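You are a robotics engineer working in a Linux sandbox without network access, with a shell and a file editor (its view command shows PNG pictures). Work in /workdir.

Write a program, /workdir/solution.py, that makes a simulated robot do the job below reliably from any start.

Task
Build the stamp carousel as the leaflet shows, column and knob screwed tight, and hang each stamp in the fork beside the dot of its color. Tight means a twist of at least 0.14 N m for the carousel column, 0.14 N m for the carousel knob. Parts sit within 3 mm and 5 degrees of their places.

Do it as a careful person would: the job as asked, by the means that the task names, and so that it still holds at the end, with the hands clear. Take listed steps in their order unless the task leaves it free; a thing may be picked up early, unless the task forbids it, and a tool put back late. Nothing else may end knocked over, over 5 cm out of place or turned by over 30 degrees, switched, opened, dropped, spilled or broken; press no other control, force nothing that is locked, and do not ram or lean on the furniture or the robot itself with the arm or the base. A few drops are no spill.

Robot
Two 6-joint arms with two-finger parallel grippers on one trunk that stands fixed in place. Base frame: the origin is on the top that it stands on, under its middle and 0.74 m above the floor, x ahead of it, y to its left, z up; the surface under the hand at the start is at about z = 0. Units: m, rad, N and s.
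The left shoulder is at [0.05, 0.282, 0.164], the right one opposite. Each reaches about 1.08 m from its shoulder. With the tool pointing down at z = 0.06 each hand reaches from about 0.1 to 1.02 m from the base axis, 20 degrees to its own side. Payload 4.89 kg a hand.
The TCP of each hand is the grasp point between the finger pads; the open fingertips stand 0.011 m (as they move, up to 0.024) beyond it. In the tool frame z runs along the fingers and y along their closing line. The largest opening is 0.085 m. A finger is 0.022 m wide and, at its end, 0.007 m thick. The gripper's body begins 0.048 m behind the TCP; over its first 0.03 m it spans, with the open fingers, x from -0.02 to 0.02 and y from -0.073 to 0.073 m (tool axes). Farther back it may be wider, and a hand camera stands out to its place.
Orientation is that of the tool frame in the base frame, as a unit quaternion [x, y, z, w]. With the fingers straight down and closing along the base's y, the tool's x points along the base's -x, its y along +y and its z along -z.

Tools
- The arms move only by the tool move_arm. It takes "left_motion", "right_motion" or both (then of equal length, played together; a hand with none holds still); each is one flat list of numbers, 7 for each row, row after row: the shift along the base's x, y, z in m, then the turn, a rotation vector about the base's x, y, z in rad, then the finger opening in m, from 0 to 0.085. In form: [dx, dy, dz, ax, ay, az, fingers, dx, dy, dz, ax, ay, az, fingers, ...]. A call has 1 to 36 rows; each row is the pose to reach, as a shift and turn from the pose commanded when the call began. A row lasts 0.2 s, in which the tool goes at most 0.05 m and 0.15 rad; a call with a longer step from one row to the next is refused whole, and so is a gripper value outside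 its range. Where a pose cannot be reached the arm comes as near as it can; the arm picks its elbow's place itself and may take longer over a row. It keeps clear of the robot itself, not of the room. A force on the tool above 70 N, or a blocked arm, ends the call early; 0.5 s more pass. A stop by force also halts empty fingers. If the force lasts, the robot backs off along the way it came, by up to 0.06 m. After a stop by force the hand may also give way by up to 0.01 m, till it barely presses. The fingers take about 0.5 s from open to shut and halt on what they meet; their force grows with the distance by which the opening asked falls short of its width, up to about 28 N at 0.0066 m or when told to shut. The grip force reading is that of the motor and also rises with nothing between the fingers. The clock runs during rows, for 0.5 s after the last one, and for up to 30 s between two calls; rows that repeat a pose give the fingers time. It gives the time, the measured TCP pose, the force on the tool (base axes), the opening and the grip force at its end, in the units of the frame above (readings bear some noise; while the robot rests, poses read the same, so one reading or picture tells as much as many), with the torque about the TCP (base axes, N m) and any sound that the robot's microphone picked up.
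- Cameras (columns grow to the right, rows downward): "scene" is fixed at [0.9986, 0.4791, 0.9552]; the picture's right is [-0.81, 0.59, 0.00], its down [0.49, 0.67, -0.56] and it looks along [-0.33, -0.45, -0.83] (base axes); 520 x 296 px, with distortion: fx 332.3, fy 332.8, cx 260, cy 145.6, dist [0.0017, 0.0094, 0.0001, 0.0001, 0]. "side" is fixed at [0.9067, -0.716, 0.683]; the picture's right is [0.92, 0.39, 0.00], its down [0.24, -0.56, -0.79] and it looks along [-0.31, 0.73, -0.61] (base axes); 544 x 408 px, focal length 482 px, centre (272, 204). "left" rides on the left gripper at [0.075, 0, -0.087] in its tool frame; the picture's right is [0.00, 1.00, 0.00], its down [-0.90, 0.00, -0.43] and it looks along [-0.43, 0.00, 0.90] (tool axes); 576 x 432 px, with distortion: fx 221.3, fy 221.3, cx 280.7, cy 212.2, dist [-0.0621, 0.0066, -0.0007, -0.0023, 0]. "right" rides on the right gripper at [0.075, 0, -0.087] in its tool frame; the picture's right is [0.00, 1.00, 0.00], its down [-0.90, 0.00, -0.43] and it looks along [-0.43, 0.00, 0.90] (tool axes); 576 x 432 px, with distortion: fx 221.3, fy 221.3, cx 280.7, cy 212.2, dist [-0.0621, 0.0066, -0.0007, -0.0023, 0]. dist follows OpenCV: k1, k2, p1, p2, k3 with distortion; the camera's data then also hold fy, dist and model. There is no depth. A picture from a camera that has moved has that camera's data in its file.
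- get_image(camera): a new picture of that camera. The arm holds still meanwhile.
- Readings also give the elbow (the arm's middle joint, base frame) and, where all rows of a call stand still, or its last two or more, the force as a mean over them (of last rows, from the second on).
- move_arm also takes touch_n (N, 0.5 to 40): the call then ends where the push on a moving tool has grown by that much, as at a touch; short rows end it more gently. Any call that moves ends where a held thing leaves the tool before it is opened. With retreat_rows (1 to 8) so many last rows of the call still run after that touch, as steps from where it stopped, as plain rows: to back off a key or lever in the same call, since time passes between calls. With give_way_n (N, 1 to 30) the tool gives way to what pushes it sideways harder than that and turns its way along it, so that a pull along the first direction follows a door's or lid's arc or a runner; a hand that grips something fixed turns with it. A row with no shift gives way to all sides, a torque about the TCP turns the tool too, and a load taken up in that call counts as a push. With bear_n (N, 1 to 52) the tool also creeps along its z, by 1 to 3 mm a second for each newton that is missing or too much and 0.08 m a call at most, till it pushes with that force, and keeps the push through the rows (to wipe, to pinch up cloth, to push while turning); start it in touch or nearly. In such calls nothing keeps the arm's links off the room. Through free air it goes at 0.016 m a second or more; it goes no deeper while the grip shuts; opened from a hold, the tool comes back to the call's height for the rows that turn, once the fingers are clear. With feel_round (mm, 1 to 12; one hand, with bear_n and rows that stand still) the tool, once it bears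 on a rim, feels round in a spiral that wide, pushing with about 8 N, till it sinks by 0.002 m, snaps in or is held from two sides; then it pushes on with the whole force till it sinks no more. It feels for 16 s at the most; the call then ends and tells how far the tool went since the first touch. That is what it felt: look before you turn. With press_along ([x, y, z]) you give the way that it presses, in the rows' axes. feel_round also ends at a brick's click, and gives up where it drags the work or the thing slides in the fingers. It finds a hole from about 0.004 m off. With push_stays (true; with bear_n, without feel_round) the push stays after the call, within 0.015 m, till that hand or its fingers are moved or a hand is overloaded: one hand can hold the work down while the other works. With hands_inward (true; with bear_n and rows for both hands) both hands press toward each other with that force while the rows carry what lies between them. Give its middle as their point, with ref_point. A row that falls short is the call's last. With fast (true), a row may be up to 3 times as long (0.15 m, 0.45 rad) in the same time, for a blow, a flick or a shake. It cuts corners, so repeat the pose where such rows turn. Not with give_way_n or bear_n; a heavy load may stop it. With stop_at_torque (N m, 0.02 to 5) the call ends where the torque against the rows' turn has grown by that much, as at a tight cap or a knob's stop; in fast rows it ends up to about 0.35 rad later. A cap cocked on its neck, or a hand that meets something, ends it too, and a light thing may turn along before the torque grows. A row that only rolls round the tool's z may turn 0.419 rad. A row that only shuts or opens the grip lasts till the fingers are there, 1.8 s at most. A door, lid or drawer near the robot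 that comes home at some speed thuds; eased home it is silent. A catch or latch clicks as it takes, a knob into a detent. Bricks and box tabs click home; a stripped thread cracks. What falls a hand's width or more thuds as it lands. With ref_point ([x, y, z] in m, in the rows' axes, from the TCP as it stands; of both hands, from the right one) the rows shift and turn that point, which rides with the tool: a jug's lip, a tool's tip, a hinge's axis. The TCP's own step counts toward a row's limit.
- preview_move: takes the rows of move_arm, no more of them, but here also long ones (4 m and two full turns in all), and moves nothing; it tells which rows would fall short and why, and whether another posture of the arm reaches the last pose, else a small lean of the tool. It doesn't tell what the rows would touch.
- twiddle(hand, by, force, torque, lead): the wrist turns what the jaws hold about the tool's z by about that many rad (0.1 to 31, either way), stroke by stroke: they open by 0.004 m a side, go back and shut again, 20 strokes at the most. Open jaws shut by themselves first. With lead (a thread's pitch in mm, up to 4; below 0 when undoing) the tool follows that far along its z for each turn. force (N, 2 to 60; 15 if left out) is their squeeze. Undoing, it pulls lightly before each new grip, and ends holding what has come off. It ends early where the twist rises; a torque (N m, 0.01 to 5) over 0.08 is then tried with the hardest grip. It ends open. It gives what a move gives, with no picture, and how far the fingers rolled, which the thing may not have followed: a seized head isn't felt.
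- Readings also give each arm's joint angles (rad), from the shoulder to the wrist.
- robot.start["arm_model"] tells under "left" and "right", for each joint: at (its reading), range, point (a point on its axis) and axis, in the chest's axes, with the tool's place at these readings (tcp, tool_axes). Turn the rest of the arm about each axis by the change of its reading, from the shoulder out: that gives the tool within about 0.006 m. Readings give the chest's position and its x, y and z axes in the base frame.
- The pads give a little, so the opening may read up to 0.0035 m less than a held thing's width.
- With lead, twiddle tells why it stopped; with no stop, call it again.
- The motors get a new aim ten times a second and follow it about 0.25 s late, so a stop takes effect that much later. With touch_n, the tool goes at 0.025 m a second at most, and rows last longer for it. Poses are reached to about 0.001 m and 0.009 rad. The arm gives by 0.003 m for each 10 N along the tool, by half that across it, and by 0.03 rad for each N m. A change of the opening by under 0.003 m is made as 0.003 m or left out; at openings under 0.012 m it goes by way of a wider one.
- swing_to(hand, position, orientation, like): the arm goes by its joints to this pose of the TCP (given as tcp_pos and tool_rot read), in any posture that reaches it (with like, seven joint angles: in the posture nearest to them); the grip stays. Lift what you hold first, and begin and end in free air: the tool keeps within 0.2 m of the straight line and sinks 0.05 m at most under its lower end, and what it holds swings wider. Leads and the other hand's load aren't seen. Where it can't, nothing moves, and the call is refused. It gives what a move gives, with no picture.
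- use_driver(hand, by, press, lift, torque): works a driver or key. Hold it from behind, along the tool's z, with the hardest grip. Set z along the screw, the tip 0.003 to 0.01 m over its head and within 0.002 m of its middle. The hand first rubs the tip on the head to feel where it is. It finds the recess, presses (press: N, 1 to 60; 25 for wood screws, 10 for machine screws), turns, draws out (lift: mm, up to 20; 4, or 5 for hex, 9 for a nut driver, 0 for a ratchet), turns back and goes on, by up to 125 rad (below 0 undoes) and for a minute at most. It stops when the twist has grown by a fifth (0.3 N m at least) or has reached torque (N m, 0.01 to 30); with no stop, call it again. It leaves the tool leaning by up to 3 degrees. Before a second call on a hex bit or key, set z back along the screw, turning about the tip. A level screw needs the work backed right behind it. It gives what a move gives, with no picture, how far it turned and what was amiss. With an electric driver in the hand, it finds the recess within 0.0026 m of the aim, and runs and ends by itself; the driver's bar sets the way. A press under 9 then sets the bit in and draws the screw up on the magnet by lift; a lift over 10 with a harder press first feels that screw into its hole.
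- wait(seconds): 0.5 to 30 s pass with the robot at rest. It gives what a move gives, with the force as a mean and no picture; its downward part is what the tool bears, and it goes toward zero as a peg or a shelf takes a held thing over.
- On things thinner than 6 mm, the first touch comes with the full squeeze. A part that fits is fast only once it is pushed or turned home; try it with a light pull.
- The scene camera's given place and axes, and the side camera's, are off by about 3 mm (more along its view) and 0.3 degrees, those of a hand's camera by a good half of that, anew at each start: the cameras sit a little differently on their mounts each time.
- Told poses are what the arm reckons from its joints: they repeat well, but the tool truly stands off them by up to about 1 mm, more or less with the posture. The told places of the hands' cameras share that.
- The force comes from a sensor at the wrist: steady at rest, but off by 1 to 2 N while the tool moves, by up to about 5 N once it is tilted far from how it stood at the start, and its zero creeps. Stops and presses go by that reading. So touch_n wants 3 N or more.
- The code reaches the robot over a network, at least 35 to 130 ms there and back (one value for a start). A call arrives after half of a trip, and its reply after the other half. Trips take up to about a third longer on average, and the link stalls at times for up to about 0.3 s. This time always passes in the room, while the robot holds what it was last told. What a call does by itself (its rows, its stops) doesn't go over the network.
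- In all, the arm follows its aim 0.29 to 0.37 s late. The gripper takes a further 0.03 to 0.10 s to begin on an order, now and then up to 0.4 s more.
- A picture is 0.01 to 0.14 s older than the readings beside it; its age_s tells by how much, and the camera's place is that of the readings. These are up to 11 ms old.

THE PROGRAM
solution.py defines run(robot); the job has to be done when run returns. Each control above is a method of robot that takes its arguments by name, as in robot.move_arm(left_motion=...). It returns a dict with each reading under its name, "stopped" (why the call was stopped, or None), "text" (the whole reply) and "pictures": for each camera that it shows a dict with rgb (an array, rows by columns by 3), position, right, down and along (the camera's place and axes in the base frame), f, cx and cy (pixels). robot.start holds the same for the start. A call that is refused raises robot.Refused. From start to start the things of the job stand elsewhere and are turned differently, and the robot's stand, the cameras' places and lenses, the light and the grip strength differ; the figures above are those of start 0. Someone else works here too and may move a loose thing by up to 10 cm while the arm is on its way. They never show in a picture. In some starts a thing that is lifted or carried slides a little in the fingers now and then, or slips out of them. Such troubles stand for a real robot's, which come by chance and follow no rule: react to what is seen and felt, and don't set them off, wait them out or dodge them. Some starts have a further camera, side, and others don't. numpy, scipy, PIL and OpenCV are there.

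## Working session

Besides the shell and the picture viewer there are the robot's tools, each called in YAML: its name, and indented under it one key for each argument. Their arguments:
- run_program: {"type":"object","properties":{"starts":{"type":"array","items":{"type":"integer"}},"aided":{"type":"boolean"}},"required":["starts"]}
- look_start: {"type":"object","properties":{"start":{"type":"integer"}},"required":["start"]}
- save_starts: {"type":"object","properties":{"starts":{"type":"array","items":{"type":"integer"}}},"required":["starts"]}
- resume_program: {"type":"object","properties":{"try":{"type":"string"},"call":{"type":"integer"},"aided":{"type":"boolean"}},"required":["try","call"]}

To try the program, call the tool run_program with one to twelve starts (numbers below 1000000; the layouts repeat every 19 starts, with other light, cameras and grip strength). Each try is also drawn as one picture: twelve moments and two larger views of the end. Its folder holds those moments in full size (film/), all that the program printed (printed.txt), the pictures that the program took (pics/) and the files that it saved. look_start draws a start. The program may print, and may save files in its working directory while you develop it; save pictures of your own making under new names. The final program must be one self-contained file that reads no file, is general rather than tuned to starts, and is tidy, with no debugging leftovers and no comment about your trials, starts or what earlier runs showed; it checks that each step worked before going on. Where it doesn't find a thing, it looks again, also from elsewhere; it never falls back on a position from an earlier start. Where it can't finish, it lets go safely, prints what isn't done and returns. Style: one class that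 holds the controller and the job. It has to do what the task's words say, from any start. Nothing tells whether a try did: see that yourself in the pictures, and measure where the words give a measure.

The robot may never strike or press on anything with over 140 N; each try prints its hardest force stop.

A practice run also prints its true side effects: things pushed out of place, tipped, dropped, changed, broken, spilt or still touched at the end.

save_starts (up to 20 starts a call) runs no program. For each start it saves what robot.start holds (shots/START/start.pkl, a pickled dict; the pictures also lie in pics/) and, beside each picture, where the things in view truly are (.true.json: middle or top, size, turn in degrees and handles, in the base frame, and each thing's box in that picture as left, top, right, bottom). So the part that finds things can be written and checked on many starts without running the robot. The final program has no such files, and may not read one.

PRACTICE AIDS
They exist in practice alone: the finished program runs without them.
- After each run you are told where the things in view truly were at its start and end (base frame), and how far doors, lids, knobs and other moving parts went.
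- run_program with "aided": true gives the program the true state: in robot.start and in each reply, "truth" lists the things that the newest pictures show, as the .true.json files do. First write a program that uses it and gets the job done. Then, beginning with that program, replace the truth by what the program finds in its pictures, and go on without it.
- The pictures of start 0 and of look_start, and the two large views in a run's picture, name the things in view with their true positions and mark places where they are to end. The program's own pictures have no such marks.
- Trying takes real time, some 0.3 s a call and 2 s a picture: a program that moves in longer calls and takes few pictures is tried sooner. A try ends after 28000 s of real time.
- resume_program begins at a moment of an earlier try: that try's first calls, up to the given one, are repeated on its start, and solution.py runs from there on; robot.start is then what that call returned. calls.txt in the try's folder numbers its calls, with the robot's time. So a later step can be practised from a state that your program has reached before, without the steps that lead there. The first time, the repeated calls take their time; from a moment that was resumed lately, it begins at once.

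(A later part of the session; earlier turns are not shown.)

```bash
cd /workdir && sed -n '/STEP mount_wheel/,$p' runs/015_start21/log.txt | cut -c1-380; echo; sed -n '/STEP mount_column/,$p' runs/015_start44/log.txt | cut -c1-200 | head -30
```

```text
[98 318] STEP mount_wheel
[105 336]   track red True 2 0.74  mv3.6 red d=(1.5,4.4,z2.7) yaw-1.2 tilt1.3/0
[105 336]   track foot True 2 0.75  mv2.2 foot d=(1.6,1.6,z1.2) tilt0.0/0
[111 348]   track wheel True 2 0.79  mv3.9 wheel d=(2.1,1.7,z2.8) yaw-0.4 tilt0.2/0
[111 348] take right wheel [-133.    0.] room 0.0175
[117 359]   took True 0.0268
[121 366]   grip [0.83 0.83] [-0.9  1.2  1. ] [-0.  -0.2  0.5] wheel d=(1.5,1.1,z2.6) yaw0.2 tilt0.3/0
[121 366]   track foot True 1 0.75  mv0.8 foot d=(1.0,1.1,z1.2) tilt0.0/0
[124 376]     move_arm r {'touch_n': 4} z=0.1233 F [-0.6  0.5 -1.3] Mz 0.01 | right joints allow a turn about the tool's z of: [0.349, -5.585] stopped in row 32 (right hand): the force on the tool changed by as much as was asked; the commanded pose now lies on the row's line, as far along as the tool got
[125 382]     move_arm r {'bear_n': 8, 'feel_round': 4} z=0.1231 F [ 0.2  2.  -1.5] Mz 0.0 | right joints allow a turn about the tool's z of: [0.349, -5.585] the right tool went since the first touch: [-0.001, -0.0016, -0.0003] stopped in row 2 (right hand): it sank and bears again, or is held from two sides; the commanded pose is now the measured one
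[126 383]     move_arm r {'touch_n': 4} z=0.1232 F [-0.1  0.5 -1.7] Mz 0.0 | right joints allow a turn about the tool's z of: [0.349, -5.585] stopped in row 5 (right hand): the force on the tool changed by as much as was asked; the commanded pose now lies on the row's line, as far along as the tool got
[129 388]     move_arm r {'touch_n': 4} z=0.1487 F [-0.6  0.2 -1. ] Mz 0.0 | right joints allow a turn about the tool's z of: [0.349, -5.585] stopped in row 5 (right hand): the force on the tool changed by as much as was asked; the commanded pose now lies on the row's line, as far along as the tool got
[130 395]     move_arm r {'bear_n': 8, 'feel_round': 4} z=0.1227 F [-0.4  0.2  1.2] Mz 0.01 | right joints allow a turn about the tool's z of: [0.349, -5.585] the right tool went since the first touch: [-0.0008, -0.0013, -0.0165] stopped in row 2 (right hand): it sank and bears again, or is held from two sides; the commanded pose is now the measured one
[131 396]     move_arm r {'touch_n': 4} z=0.1227 F [-0.5 -0.1  1.2] Mz 0.02 | right joints allow a turn about the tool's z of: [0.349, -5.585] stopped in row 4 (right hand): the force on the tool changed by as much as was asked; the commanded pose now lies on the row's line, as far along as the tool got
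[134 403]     move_arm r {'touch_n': 4} z=0.1395 F [-0.4  0.1 -0.7] Mz 0.02 | right joints allow a turn about the tool's z of: [0.349, -5.76] stopped in row 14 (right hand): the force on the tool changed by as much as was asked; the commanded pose now lies on the row's line, as far along as the tool got
[135 409]     move_arm r {'bear_n': 8, 'feel_round': 4} z=0.1228 F [-0.7 -0.1  1.2] Mz 0.02 | right joints allow a turn about the tool's z of: [0.349, -5.585] the right tool went since the first touch: [-0.0007, -0.0011, -0.0165] stopped in row 2 (right hand): it sank and bears again, or is held from two sides; the commanded pose is now the measured one
[136 410]     move_arm r {'touch_n': 4} z=0.1228 F [-0.2 -0.1 -1.1] Mz 0.02 | right joints allow a turn about the tool's z of: [0.349, -5.585] stopped in row 4 (right hand): the force on the tool changed by as much as was asked; the commanded pose now lies on the row's line, as far along as the tool got
[136 410] SETBACK RuntimeError("the wheel doesn't slip on")
[136 410] recover
[137 413] recover
[138 416] recover
[141 428]     move_arm r {} z=0.3608 F [-0.2  0.4  0.6] Mz -0.01 | right joints allow a turn about the tool's z of: [3.316, -2.618] heard: thud
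[141 428] END cpu 20

[87 196] STEP mount_column
[92 208]   track column True 2 0.43 [0.43 0.26] mv1.8 column d=(0.4,2.6,-0.6) tilt94.6/95
[92 208]   track foot True 2 0.85  mv0.2 foot d=(-0.5,-0.5,z0.8) tilt0.0/0
[98 221]   track knob True 2 0.59 [0.58 0.37] mv0.3 knob d=(0.4,0.4,z0.7) tilt0.0/0
[98 221]   track column True 2 0.47  mv3.1 column d=(-1.4,2.3,1.9) tilt95.9/95
[98 221] take left column [27.  0.] room 0.0101
[103 232]     move_arm l {'touch_n': 5} z=0.0459 F [ 0.4  0.2 -0.6] Mz 0.04 | left joints allow a turn about the tool's z of: [3.491, -2.443] stopped in row 11 (left hand): the force on the tool chang
[103 232] SETBACK RuntimeError('the fingers met something on their way to the column')
[103 232] recover
[105 237] STEP mount_column
[111 249]   track column True 2 0.46 [0.42 0.29] mv2.6 column d=(-1.4,5.6,1.4) tilt92.8/95
[111 249]   track foot True 2 0.84  mv1.2 foot d=(-0.5,-0.4,z0.8) tilt0.0/0
[117 261]   track column True 2 0.45 [0.43 0.24] mv2.7 column d=(-2.0,3.0,1.8) tilt95.3/95
[117 261] take left column [26.  0.] room 0.0096
[124 277] SETBACK RuntimeError('the fingers missed the column')
[124 277] recover
[126 282] STEP mount_column
[132 294]   track column True 2 0.40 [0.43 0.3 ] mv1.5 column d=(-1.1,4.1,1.9) tilt93.9/95
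[132 294]   track foot True 2 0.85  mv1.0 foot d=(-0.8,-0.5,z0.9) tilt0.0/0
[138 306]   track knob True 2 0.59 [0.59 0.45] mv0.6 knob d=(0.6,0.3,z0.8) tilt0.1/0
[138 306]   track column True 2 0.46 [0.45 0.23] mv1.4 column d=(-1.1,2.8,2.2) tilt94.7/95
[138 306] take left column [23.  0.] room 0.0084
[145 322] SETBACK RuntimeError('the fingers missed the column')
[145 322] recover
[147 327] STEP mount_column
[153 339]   track red True 2 0.53  mv4.8 red d=(0.4,0.1,z1.1) yaw-0.9 tilt2.2/0
[153 339]   track column True 2 0.44 [0.45 0.34] mv4.2 column d=(1.4,5.1,1.5) tilt92.6/95
[153 339]   track foot True 2 0.85  mv1.1 foot d=(-0.5,-0.6,z1.0) tilt0.0/0
[159 359]   track white True 2 0.65  mv3.1 white d=(0.6,1.7,z2.5) yaw0.3 tilt1.6/0
[159 359]   track column True 2 0.61  mv3.3 column d=(-0.1,2.1,1.9) tilt94.7/95
```

```bash
cd /workdir; ls; wc -l src/*; cat build.sh
```

```text
__pycache__
build.sh
dev
pics
runs
shots
solution.py
src
start0
tab.py
   50 src/00_head.py
   16 src/05_class.py
  175 src/10_shapes.py
  223 src/20_vision.py
  124 src/25_recognition.py
  235 src/30_motion.py
  147 src/35_looking.py
  183 src/40_handling.py
  167 src/50_job.py
    4 src/90_tail.py
 1324 total
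#!/bin/bash
# build.sh [dev files...] : without arguments builds the final program
cd /workdir
if [ $# -eq 0 ]; then cat src/[0-9]*.py > solution.py; else cat src/[0-8]*.py "$@" > solution.py; fi
python -m py_compile solution.py && wc -l solution.py
```

```bash
cd /workdir; cat src/00_head* src/05_class* src/10_shapes* src/20_vision*
```

```text
"""Builds the stamp carousel and hangs each stamp in the fork beside the dot of its colour.

Poses are 4 x 4 matrices in the base frame. A stance is a pose of the tool written as
(x, y, z, yaw, tilt, roll): at yaw 0 the hand's camera looks ahead, and a positive tilt leans
the hand forward, so that its camera comes on top. A step that goes wrong raises RuntimeError
and is tried again from a fresh look.
"""
import itertools
from types import SimpleNamespace

import cv2
import numpy as np
from scipy.optimize import linear_sum_assignment
from scipy.sparse.csgraph import dijkstra
from scipy.spatial.transform import Rotation

MM = 0.001
DEG = np.pi / 180
UP = np.array([0.0, 0.0, 1.0])
HANDS = ("left", "right")

# The leaflet: the dots round the wheel (counter-clockwise from above) and the order of hanging.
COLOURS = {"yellow": (210, 185, 55), "green": (70, 160, 100), "white": (230, 230, 230), "orange": (230, 130, 60),
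           "purple": (95, 60, 160), "black": (35, 35, 40), "red": (205, 55, 55), "blue": (50, 105, 210)}
FORKS = tuple(COLOURS)
HANGING_ORDER = ("red", "yellow", "white", "purple", "blue", "green", "orange", "black")

# The round portions of the parts, as (radius, height) in mm from the bottom up.
PROFILES = {
    "foot": [(65.7, 0), (65.7, 8.5), (48, 14), (16, 20), (3.3, 20), (3.3, 31)],
    "column": [(14, 0), (14, 13), (8, 13), (8, 71), (3.9, 71), (3.9, 87.5), (3.5, 87.5), (3.5, 96.5)],
    "wheel": [(14, 4), (14, 16)],
    "knob": [(15, 0), (15, 14), (12, 18), (6, 20)],
    "stamp": [(4.5, 18), (4.5, 42), (11.5, 47), (12, 53), (11.5, 60), (8.5, 66), (4, 68)],
}
# Where the fingers take a part: its width there, and the heights that the fingertips may go down to.
GRIPS = {"column": (0.016, (0.036, 0.026, 0.046, 0.018)), "wheel": (0.027, (0.006,)),
         "knob": (0.030, (0.002,)), "stamp": (0.024, (0.045,))}
# The heights of a part's underside as it meets its pin, when it has slipped on, and when it is home.
SEATS = {"column": (0.031, 0.025, 0.020), "wheel": (0.1165, 0.090, 0.090), "knob": (0.1165, 0.114, 0.107)}
THREAD_PITCH = {"column": 1.25, "knob": 1.05}
HANGING_RADIUS = 0.067
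TRAY_FLOOR = 0.004

WIDE_OPEN = 0.085
SHOULDER = (0.06, 0.42, 0.163)
CAMERA = (0.075, 0, -0.087)
OPPONENTS = np.float32([[1 / 3, 1.2, 0.5], [1 / 3, -1.2, 0.5], [1 / 3, 0, -1]])
FAINT_EDGE = 0.05
GOOD_FIT = {"foot": 0.4, "column": 0.38, "wheel": 0.35, "knob": 0.52, "stamp": 0.38, "tray": 0.4, "leaflet": 0.25}


class CarouselJob:
    """Finds the parts with the hands' cameras, builds the carousel and hangs the stamps."""

    def __init__(self, robot):
        self.robot = robot
        self.state = robot.start
        self.shapes = {kind: self.make_shape(kind) for kind in (*PROFILES, "tray", "leaflet", "stand")}
        self.things = {}
        self.mounted = []
        self.fallen = set()
        self.held = self.holder = self.grip = None
        self.mount_error = {}
        self.fingers = {hand: WIDE_OPEN for hand in HANDS}
        self.parked = set()

    # ------------------------------------------------------------------ geometry

    @staticmethod
    def pose(position=(0, 0, 0), turn=(0, 0, 0)):
        """The pose with this position and rotation vector."""
        pose = np.eye(4)
        pose[:3, :3] = Rotation.from_rotvec(turn).as_matrix()
        pose[:3, 3] = position
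        return pose

    @staticmethod
    def apply(pose, points):
        return np.asarray(points) @ pose[:3, :3].T + pose[:3, 3]

    @staticmethod
    def unit(vectors):
        return vectors / (np.linalg.norm(vectors, axis=-1, keepdims=True) + 1e-12)

    @staticmethod
    def wrap(angle, period=2 * np.pi):
        return (angle + period / 2) % period - period / 2

    @staticmethod
    def heading(angle):
        """The level unit vector (or vectors) at this angle from the base's x."""
        return np.stack([np.cos(angle), np.sin(angle), np.zeros_like(angle)], -1)

    @staticmethod
    def bearing(vector):
        return np.arctan2(vector[..., 1], vector[..., 0])

    @staticmethod
    def mismatch(pose, other):
        """The distance and the angle between two poses."""
        return np.linalg.norm((pose - other)[:3, 3]), Rotation.from_matrix(pose[:3, :3] @ other[:3, :3].T).magnitude()

    def spins(self, count, span=2 * np.pi):
        """Evenly spaced turns about the vertical."""
        return np.array([self.pose(turn=angle * UP) for angle in np.arange(count) * span / count])

    # ------------------------------------------------------------------ shapes of the things
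    # An edge is a row (point, tangent, normal of one face, normal of the other, crease or not).
    # A solid is (centre, half sizes, round or not, rotation vector). Both are written in mm.

    def ring_edges(self, centre, radius, normals=((0, 1), (0, 1)), crease=True):
        """A level circle between two faces, whose normals are given as (outward, upward)."""
        count = int(np.clip(radius * 3, 16, 120))
        out = self.heading(np.arange(count) * 2 * np.pi / count)
        faces = [outward * out + upward * UP for outward, upward in normals]
        return np.c_[centre + radius * out, np.cross(UP, out), *faces, np.full(count, crease)]

    def line_edges(self, start, end, normals, crease=True, spacing=2.5):
        start, end = np.array(start, float), np.array(end, float)
        count = max(1, round(np.linalg.norm(end - start) / spacing))
        points = start + np.outer((np.arange(count) + 0.5) / count, end - start)
        return np.c_[points, np.tile(np.r_[self.unit(end - start), *normals, crease], (count, 1))]

    def prism_edges(self, corners, extent, spacing=2.5):
        """The edges of a convex polygon that is drawn out along a vector."""
        corners, extent = np.array(corners, float), np.array(extent, float)
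        axis, following = self.unit(extent), np.roll(corners, -1, 0)
        sides = self.unit(np.cross(following - corners, axis))
        edges = []
        for a, b, side, before in zip(corners, following, sides, np.roll(sides, 1, 0)):
            edges += [self.line_edges(a, b, (side, -axis), spacing=spacing),
                      self.line_edges(a + extent, b + extent, (side, axis), spacing=spacing),
                      self.line_edges(a, a + extent, (side, before), spacing=spacing)]
        return edges

    def lathe(self, profile):
        """The edges and solids of a body of revolution."""
        outline = np.array([(0, profile[0][1]), *profile, (0, profile[-1][1])], float)
        normals = self.unit(np.diff(outline, axis=0)[:, ::-1] * (1, -1))
        edges, solids = [], []
        for (radius, z), below, above in zip(profile, normals, normals[1:]):
            if below[0] * above[1] > below[1] * above[0]:
                edges.append(self.ring_edges(z * UP, radius, (below, above), below @ above < 0.45))
        half_step = np.pi / 32
        for (r0, z0), (r1, z1), (outward, upward) in zip(profile, profile[1:], normals[1:]):
            if z1 == z0:
                continue
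            solids.append(((0, 0, (z0 + z1) / 2), ((r0 + r1) / 2, (r0 + r1) / 2, (z1 - z0) / 2), True, (0, 0, 0)))
            for angle in np.arange(32) * 2 * half_step:
                out = self.heading(angle)
                faces = [outward * self.heading(angle + s * half_step) + upward * UP for s in (-1, 1)]
                edges.append(self.line_edges(r0 * out + z0 * UP, r1 * out + z1 * UP, faces, crease=False))
        return edges, solids

    def make_shape(self, kind):
        edges, solids = self.lathe(PROFILES[kind]) if kind in PROFILES else ([], [])
        level, top = (0, 0, 0), (UP, UP)
        if kind == "stamp":
            edges += self.prism_edges([(-22, -12, 0), (22, -12, 0), (22, 12, 0), (-22, 12, 0)], 18 * UP)
            solids.append(((0, 0, 9), (22, 12, 9), False, level))
        elif kind == "wheel":
            solids.append(((0, 0, 2), (52, 52, 2), True, level))
            edges.append(self.ring_edges(16 * UP, 4.4))
            rim = self.ring_edges(4 * UP, 52)
            edges.append(rim[abs(self.wrap(self.bearing(rim), 45 * DEG)) > 16 * DEG])
            for angle in np.arange(8) * 45 * DEG:
                fork = self.pose(4 * UP, angle * UP)
                edges.append(self.ring_edges(self.apply(fork, (39, 0, 0)), 9))
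                edges.append(self.line_edges(*self.apply(fork, [(60.5, -5, 0), (60.5, 5, 0)]), top))
                for side in (-1, 1):
                    for y, start in ((6, 62), (12.5, 53)):
                        edges.append(self.line_edges(*self.apply(fork, [(start, side * y, 0), (78, side * y, 0)]), top))
                    solids.append((self.apply(fork, (68, side * 9.25, -1)), (18, 3.25, 3), False, angle * UP))
        elif kind == "tray":
            for s in (-1, 1):
                edges += [self.line_edges((s * 120, -135, 9), (s * 120, 135, 9), top, spacing=10),
                          self.line_edges((-110, s * 145, 9), (110, s * 145, 9), top, spacing=10)]
                solids += [((s * 117, 0, 5), (3, 145, 5), False, level), ((0, s * 142, 5), (120, 3, 5), False, level),
                           ((0, s * 75, 6.5), (3.5, 3.5, 6.5), True, level)]
        elif kind == "leaflet":
            corners = np.array([(-210, -96, 1), (210, -96, 1), (210, 56, 265), (-210, 56, 265)])
            face = self.unit(np.cross((1, 0, 0), corners[2] - corners[1]))
            edges += [self.line_edges(a, b, (face, face), spacing=12) for a, b in zip(corners, np.roll(corners, -1, 0))]
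            solids += [((0, -19, 132), (210, 1, 152), False, (-30 * DEG, 0, 0)), ((0, 0, 1), (210, 96, 1), False, level)]
        elif kind == "stand":
            edges.append(self.ring_edges(0 * UP, 45))
            solids += [((0, 0, 500), (30, 30, 500), True, level), ((0, 0, 50), (55, 55, 50), True, level)]
            solids += [((60, s * 420, 112), (70, 70, 112), True, level) for s in (-1, 1)]
        edges = np.vstack(edges)
        points = edges[:, :3] * MM
        centres, halves, rounded, turns = (np.array(column, float) for column in zip(*solids))
        middle = (points.min(0) + points.max(0)) / 2
        return SimpleNamespace(
            points=points, tangents=edges[:, 3:6], normals=edges[:, 6:12].reshape(-1, 2, 3), creases=edges[:, 12] > 0,
            centres=centres * MM, halves=halves * MM, rounded=rounded > 0, turns=Rotation.from_rotvec(turns).as_matrix(),
            middle=middle, extent=points.max(0) - middle, radius=np.linalg.norm(points - middle, axis=1).max(),
            hull=points[np.unique(np.round(points / 0.009), axis=0, return_index=True)[1]])

    def middle(self, name):
        thing = self.things[name]
        return self.apply(thing.pose, self.shapes[thing.kind].middle)

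    def upright(self, name):
        return self.things[name].pose[2, 2] > np.cos(15 * DEG)

    def ground(self, point):
        """The height of the table or tray under a point."""
        trays = [thing.pose for thing in self.things.values() if thing.kind == "tray"]
        inside = [(abs((point[:2] - tray[:2, 3]) @ tray[:2, :2]) < self.shapes["tray"].extent[:2]).all() for tray in trays]
        return TRAY_FLOOR if any(inside) else 0.0

    def in_solids(self, kind, pose, points):
        """These points in the frame of each solid of a thing."""
        shape = self.shapes[kind]
        local = (points - pose[:3, 3]) @ pose[:3, :3]
        return np.einsum("nki,kij->nkj", local[:, None] - shape.centres, shape.turns)

    def distances(self, kind, pose, points):
        """How far each point lies outside a thing."""
        shape = self.shapes[kind]
        corner = np.where(shape.rounded, shape.halves[:, 0], 0)
        excess = abs(self.in_solids(kind, pose, points)) - shape.halves
        flat = excess[..., :2] + corner[:, None]
        across = np.linalg.norm(np.maximum(flat, 0), axis=-1) + np.minimum(flat.max(-1), 0) - corner
        both = np.stack([across, excess[..., 2]], -1)
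        return (np.linalg.norm(np.maximum(both, 0), axis=-1) + np.minimum(both.max(-1), 0)).min(1)

    def hides(self, kind, pose, points, eye, margin):
        """Which points a thing, grown by a margin, hides from an eye."""
        shape = self.shapes[kind]
        start = self.in_solids(kind, pose, points)
        ray = self.in_solids(kind, pose, eye[None]) - start + 1e-9
        halves = np.maximum(shape.halves + margin, 1e-4)
        radius = np.where(shape.rounded, halves[:, 0], 1.0)
        ends = np.stack([(-halves - start) / ray, (halves - start) / ray])
        a, b = (ray[..., :2] ** 2).sum(-1), (ray * start)[..., :2].sum(-1)
        root = np.sqrt(np.maximum(b * b - a * ((start[..., :2] ** 2).sum(-1) - radius ** 2), 0))
        enter = np.maximum(ends.min(0).max(-1), (-b - root) / a)
        leave = np.minimum(ends.max(0).min(-1), (-b + root) / a)
        return ((enter > 0) & (enter < leave) & (enter < 1)).any(1)

    # ------------------------------------------------------------------ pictures

    def make_view(self, picture, hand=None, opening=0.0, tool=None):
        """A picture made ready for measuring: its camera, its edges and what the fingers hide."""
        left, _, right = np.linalg.svd(np.array([picture["right"], picture["down"], picture["along"]], float).T)
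        told = self.pose(picture["position"])
        told[:3, :3] = left @ right
        rgb = picture["rgb"].astype(np.float32)
        image = np.log(cv2.GaussianBlur(rgb, (0, 0), 0.7) + 25) @ OPPONENTS
        view = SimpleNamespace(
            hand=hand, told=told, camera=told @ self.mount_error.get(hand, np.eye(4)), rgb=rgb, image=image,
            focal=np.array([picture["f"], picture.get("fy", picture["f"])]), centre=np.array([picture["cx"], picture["cy"]]),
            dist=np.zeros(5) if picture.get("dist") is None else picture["dist"],
            edges=self.edge_field(image), free=np.zeros(rgb.shape[:2], np.uint8))
        view.free[3:-3, 3:-3] = 1
        if hand:
            for piece in self.hand_outlines(opening):
                pixels, _ = self.project(view, self.apply(tool, piece))
                cv2.fillConvexPoly(view.free, cv2.convexHull(np.round(pixels).astype(np.int32)), 0)
            view.free = cv2.erode(view.free, np.ones((5, 5), np.uint8))
        return view

    def photograph(self, camera):
        picture = self.robot.get_image(camera=camera)["pictures"][camera]
        if camera in HANDS:
            return self.make_view(picture, camera, self.opening(camera), self.tool(camera))
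        return self.make_view(picture)

    def hand_outlines(self, opening):
        """Convex pieces, in the tool frame, that cover what a hand's camera sees of the hand."""
        inner, tip = opening / 2, self.fingertip(opening)
        pad = [(inner, tip), (inner + 0.008, tip), (inner + 0.011, tip - 0.037), (inner, tip - 0.037)]
        links = [(inner, tip - 0.037), (inner + 0.01, tip - 0.032), (inner + 0.031, tip - 0.052), (0.066, -0.075), (0.005, -0.075)]
        palm = [(0, -0.06), (0.04, -0.06), (0.04, -0.08), (0, -0.08)]
        return [[(x, side * y, z) for y, z in outline for x in (-width, width)]
                for outline, width in ((pad, 0.0115), (links, 0.014), (palm, 0.025)) for side in (-1, 1)]

    @staticmethod
    def edge_field(image):
        """The squared colour gradient at each pixel, as a vector at twice its angle."""
        along_x, along_y = (cv2.Scharr(image, cv2.CV_32F, *order, scale=1 / 32) for order in ((1, 0), (0, 1)))
        return np.dstack([(along_x ** 2 - along_y ** 2).sum(-1), 2 * (along_x * along_y).sum(-1)])

    def doubled(self, directions):
        """Unit vectors at twice the angles of these directions."""
        return self.heading(2 * self.bearing(directions))[..., :2].astype(np.float32)

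    @staticmethod
    def sample(image, pixels, method=cv2.INTER_LINEAR):
        pixels = np.asarray(pixels, np.float32)
        values = cv2.remap(image, pixels.reshape(len(pixels), -1, 2), None, method, borderMode=cv2.BORDER_REPLICATE)
        return values.reshape(pixels.shape[:-1] + image.shape[2:])

    @staticmethod
    def project(view, points):
        """The pixels and depths of points."""
        local = (points - view.camera[:3, 3]) @ view.camera[:3, :3]
        depth = np.maximum(local[..., 2], 1e-3)
        x, y = np.clip(local[..., 0] / depth, -3, 3), np.clip(local[..., 1] / depth, -3, 3)
        k1, k2, p1, p2, k3 = view.dist
        square = x * x + y * y
        limited = np.minimum(square, 4)
        gain = 1 + limited * (k1 + limited * (k2 + limited * k3))
        bent = np.stack([x * gain + 2 * p1 * x * y + p2 * (square + 2 * x * x),
                         y * gain + 2 * p2 * x * y + p1 * (square + 2 * y * y)], -1)
        return bent * view.focal + view.centre, depth

    def in_sight(self, view, points, name):
        """Which points of the named thing neither the hand nor another thing hides in a view."""
        eye = view.camera[:3, 3]
        seen = self.sample(view.free, self.project(view, points)[0], cv2.INTER_NEAREST) > 0
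        for other, thing in self.things.items():
            if other == name or thing.kind == "tray" or not seen.any():
                continue
            pose = thing.pose
            shape = self.shapes[thing.kind]
            offset = np.cross(self.unit(points - eye), self.apply(pose, shape.middle) - eye)
            near = seen & (np.linalg.norm(offset, axis=1) < shape.radius + 0.003)
            if near.any():
                seen[near] = ~self.hides(thing.kind, pose, points[near], eye, 0.001)
        return seen

    def outline(self, kind, pose, eye):
        """The points and tangents of those edges of a thing that show from an eye."""
        shape = self.shapes[kind]
        towards = self.unit((eye - pose[:3, 3]) @ pose[:3, :3] - shape.points)
        facing = np.einsum("nfi,ni->nf", shape.normals, towards)
        front = facing > 0
        shows = (front[:, 0] != front[:, 1]) | (shape.creases & (facing.min(1) > 0.1))
        shows &= abs((shape.tangents * towards).sum(1)) < 0.96
        points, tangents = self.apply(pose, shape.points[shows]), shape.tangents[shows] @ pose[:3, :3].T
        clear = ~self.hides(kind, pose, points, eye, -0.0007) if len(points) else []
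        return points[clear], tangents[clear]

    # ------------------------------------------------------------------ fitting shapes to edges

    def match_edges(self, view, name, kind, pose, reach):
        """Pairs a thing's outline with the picture's edges up to `reach` pixels away.

        Gives, for each point of the outline, how its pixel moves across the edge as the point
        moves, how many pixels off the edge lies, how clear the edge is, and the pixels to a metre.
        """
        eye = view.camera[:3, 3]
        points, tangents = self.outline(kind, pose, eye)
        seen = self.in_sight(view, points, name) if len(points) else np.zeros(0, bool)
        if seen.sum() < 6:
            return None
        points, tangents = points[seen], tangents[seen]
        across = self.unit(np.cross(tangents, points - eye))
        pixels, depth = self.project(view, points)
        normals = self.unit(self.project(view, points + 1e-4 * tangents)[0] - pixels)[:, ::-1] * (-1, 1)
        gain = ((self.project(view, points + 1e-4 * across)[0] - pixels) * normals).sum(1) / 1e-4
        steps = np.arange(-np.ceil(reach) - 1, np.ceil(reach) + 1.1, 0.5)
        field = self.sample(view.edges, pixels[:, None] + steps[:, None] * normals[:, None], cv2.INTER_CUBIC)
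        strength = np.sqrt(np.maximum(np.einsum("nsi,ni->ns", field, self.doubled(normals)), 0))
        before, here, after = strength[:, :-2], strength[:, 1:-1], strength[:, 2:]
        clarity = here ** 2 / (here ** 2 + FAINT_EDGE ** 2) * ((here >= before) & (here > after))
        offsets = steps[1:-1] + np.clip(0.25 * (after - before) / (2 * here - before - after + 1e-9), -0.5, 0.5)
        best = np.arange(len(points)), (clarity * np.exp(-(offsets / reach) ** 2)).argmax(1)
        return SimpleNamespace(points=points, slopes=across * gain[:, None], offsets=offsets[best],
                               clarity=clarity[best], scale=view.focal[0] / depth, share=seen.mean())

    @staticmethod
    def robust_step(rows, offsets, weights, prior, pull, tolerance):
        """A least-squares step that gives little heed to stray edges, under a prior."""
        step = np.zeros(rows.shape[1])
        for _ in range(4):
            heed = weights / (1 + ((offsets - rows @ step) / tolerance) ** 2)
            step = np.linalg.solve(rows.T * heed @ rows + prior, rows.T @ (heed * offsets) + prior @ pull)
        return step

    def fit(self, name, kind, guess, views, spread, reach=0.004, axes=np.eye(3)):
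        """The pose near a guess that fits the views best, and how well it does (0 to 1).

        `spread` tells how far the guess may be off: along and about each of the axes.
        """
        pose, moved = guess, np.zeros(6)
        scaled = np.kron(np.eye(2), axes) / spread
        prior = scaled @ scaled.T
        middle = self.shapes[kind].middle
        for shrink in (1, 0.7, 0.5, 0.35, 0.25, 0.15, 0.15):
            pivot = self.apply(pose, middle)
            matches = []
            for view in views:
                pixels = np.clip(shrink * reach * view.focal[0] / np.linalg.norm(pivot - view.camera[:3, 3]), 1.5, 14)
                match = self.match_edges(view, name, kind, pose, pixels)
                if match:
                    match.tolerance = np.full(len(match.points), pixels / 2.5)
                    matches.append(match)
            if not matches:
                return guess, 0.0
            points, slopes, offsets, clarity, tolerance, scale = (
                np.concatenate([getattr(match, key) for match in matches])
                for key in ("points", "slopes", "offsets", "clarity", "tolerance", "scale"))
            rows = np.c_[slopes, np.cross(points - pivot, slopes)]
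            step = self.robust_step(rows, offsets, clarity ** 2, prior, -moved, tolerance)
            moved += step
            pose = self.pose(pivot + step[:3], step[3:]) @ self.pose(-pivot) @ pose
        agreement = clarity * np.exp(-((offsets - rows @ step) / (0.8 + 0.0006 * scale)) ** 2)
        return pose, float(np.average(agreement, weights=scale))

    def edge_map(self, name, views, grid, height, cell):
        """The edges of all views as they would lie in a level plane, but for those of other known things."""
        points = np.dstack([grid, np.full(grid.shape[:2], height)]).astype(np.float32)
        total, weights = 0, 0.05
        for view in views:
            pixels, depth = self.project(view, points)
            above = view.camera[2, 3] - height
            image = cv2.GaussianBlur(view.image, (0, 0), max(0.3, 0.4 * cell * view.focal[0] / max(above, 0.05)))
            field = self.edge_field(self.sample(image, pixels))
            free = cv2.erode(self.sample(view.free, pixels, cv2.INTER_NEAREST), np.ones((3, 3), np.uint8))
            weight = free * (max(above, 0) / np.linalg.norm(points - view.camera[:3, 3], axis=-1)) ** 4
            total = total + field * (weight / (np.linalg.norm(field, axis=-1) + FAINT_EDGE ** 2))[..., None]
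            weights = weights + weight
        for other, thing in self.things.items():
            shape = self.shapes[thing.kind]
            near = np.linalg.norm(points - self.apply(thing.pose, shape.middle), axis=-1) < shape.radius + 0.01
            if other not in (name, self.held) and near.any():
                total[near] *= (self.distances(thing.kind, thing.pose, points[near]) > 0.006)[:, None]
        return (total / weights[..., None]).astype(np.float32)

    def candidates(self, name, kind, rests, views, centre, reach, count):
        """Likely poses of a thing that rests in one of the given ways within reach of a centre."""
        radius = self.shapes[kind].radius
        cell = float(np.clip(radius / 25, min(0.0025, reach / 50), 0.008))
        size, border = 2 * int(reach / cell) + 1, int(2 * radius / cell) + 1
        axis = (np.arange(size + 2 * border) - border - size // 2) * cell
        grid = np.dstack(np.meshgrid(axis + centre[0], axis + centre[1]))
        maps, scores = {}, np.zeros((len(rests), size, size), np.float32)
        for score, rest in zip(scores, rests):
            points, tangents = self.outline(kind, rest, 3 * UP)
            chosen = np.random.default_rng(0).permutation(len(points))[:90]
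            for point, probe in zip(points[chosen], self.doubled(tangents[chosen])):
                level = round(point[2] / 0.004)
                if level not in maps:
                    maps[level] = self.edge_map(name, views, grid, level * 0.004, cell)
                column, row = np.round(point[:2] / cell).astype(int) + border
                score -= maps[level][row:row + size, column:column + size] @ probe
        best = scores.max(0)
        rows, columns = np.nonzero(best >= cv2.dilate(best, np.ones((7, 7), np.uint8)))
        order = np.argsort(-best[rows, columns])[:count]
        return [self.pose((*grid[row + border, column + border], 0)) @ rests[scores[:, row, column].argmax()]
                for row, column in zip(rows[order], columns[order])]

    def calibrate(self, hand, views):
        """Finds how a hand's camera sits on its mount, from views of the foot from all round."""
        foot, error, total = self.things["foot"].pose, np.eye(4), np.zeros(8)
        prior = np.diag(1 / np.array([0.002] * 3 + [0.003] * 3 + [0.02] * 2) ** 2)
        for reach in (7, 5, 3.5, 2.5, 2, 1.5, 1.5):
            rows, offsets, weights = [], [], []
            for view in views:
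                view.camera = view.told @ error
                match = self.match_edges(view, "foot", "foot", foot, reach)
                if match:
                    axes, eye = view.camera[:3, :3], view.camera[:3, 3]
                    rows.append(np.c_[-match.slopes @ axes, -np.cross(match.points - eye, match.slopes) @ axes, match.slopes[:, :2]])
                    offsets.append(match.offsets)
                    weights.append(match.clarity ** 2)
            step = self.robust_step(np.vstack(rows), np.concatenate(offsets), np.concatenate(weights), prior, -total, reach / 2.5)
            total += step
            error, foot = error @ self.pose(step[:3], step[3:6]), self.pose((*step[6:], 0)) @ foot
        self.mount_error[hand], self.things["foot"].pose = error, foot
```

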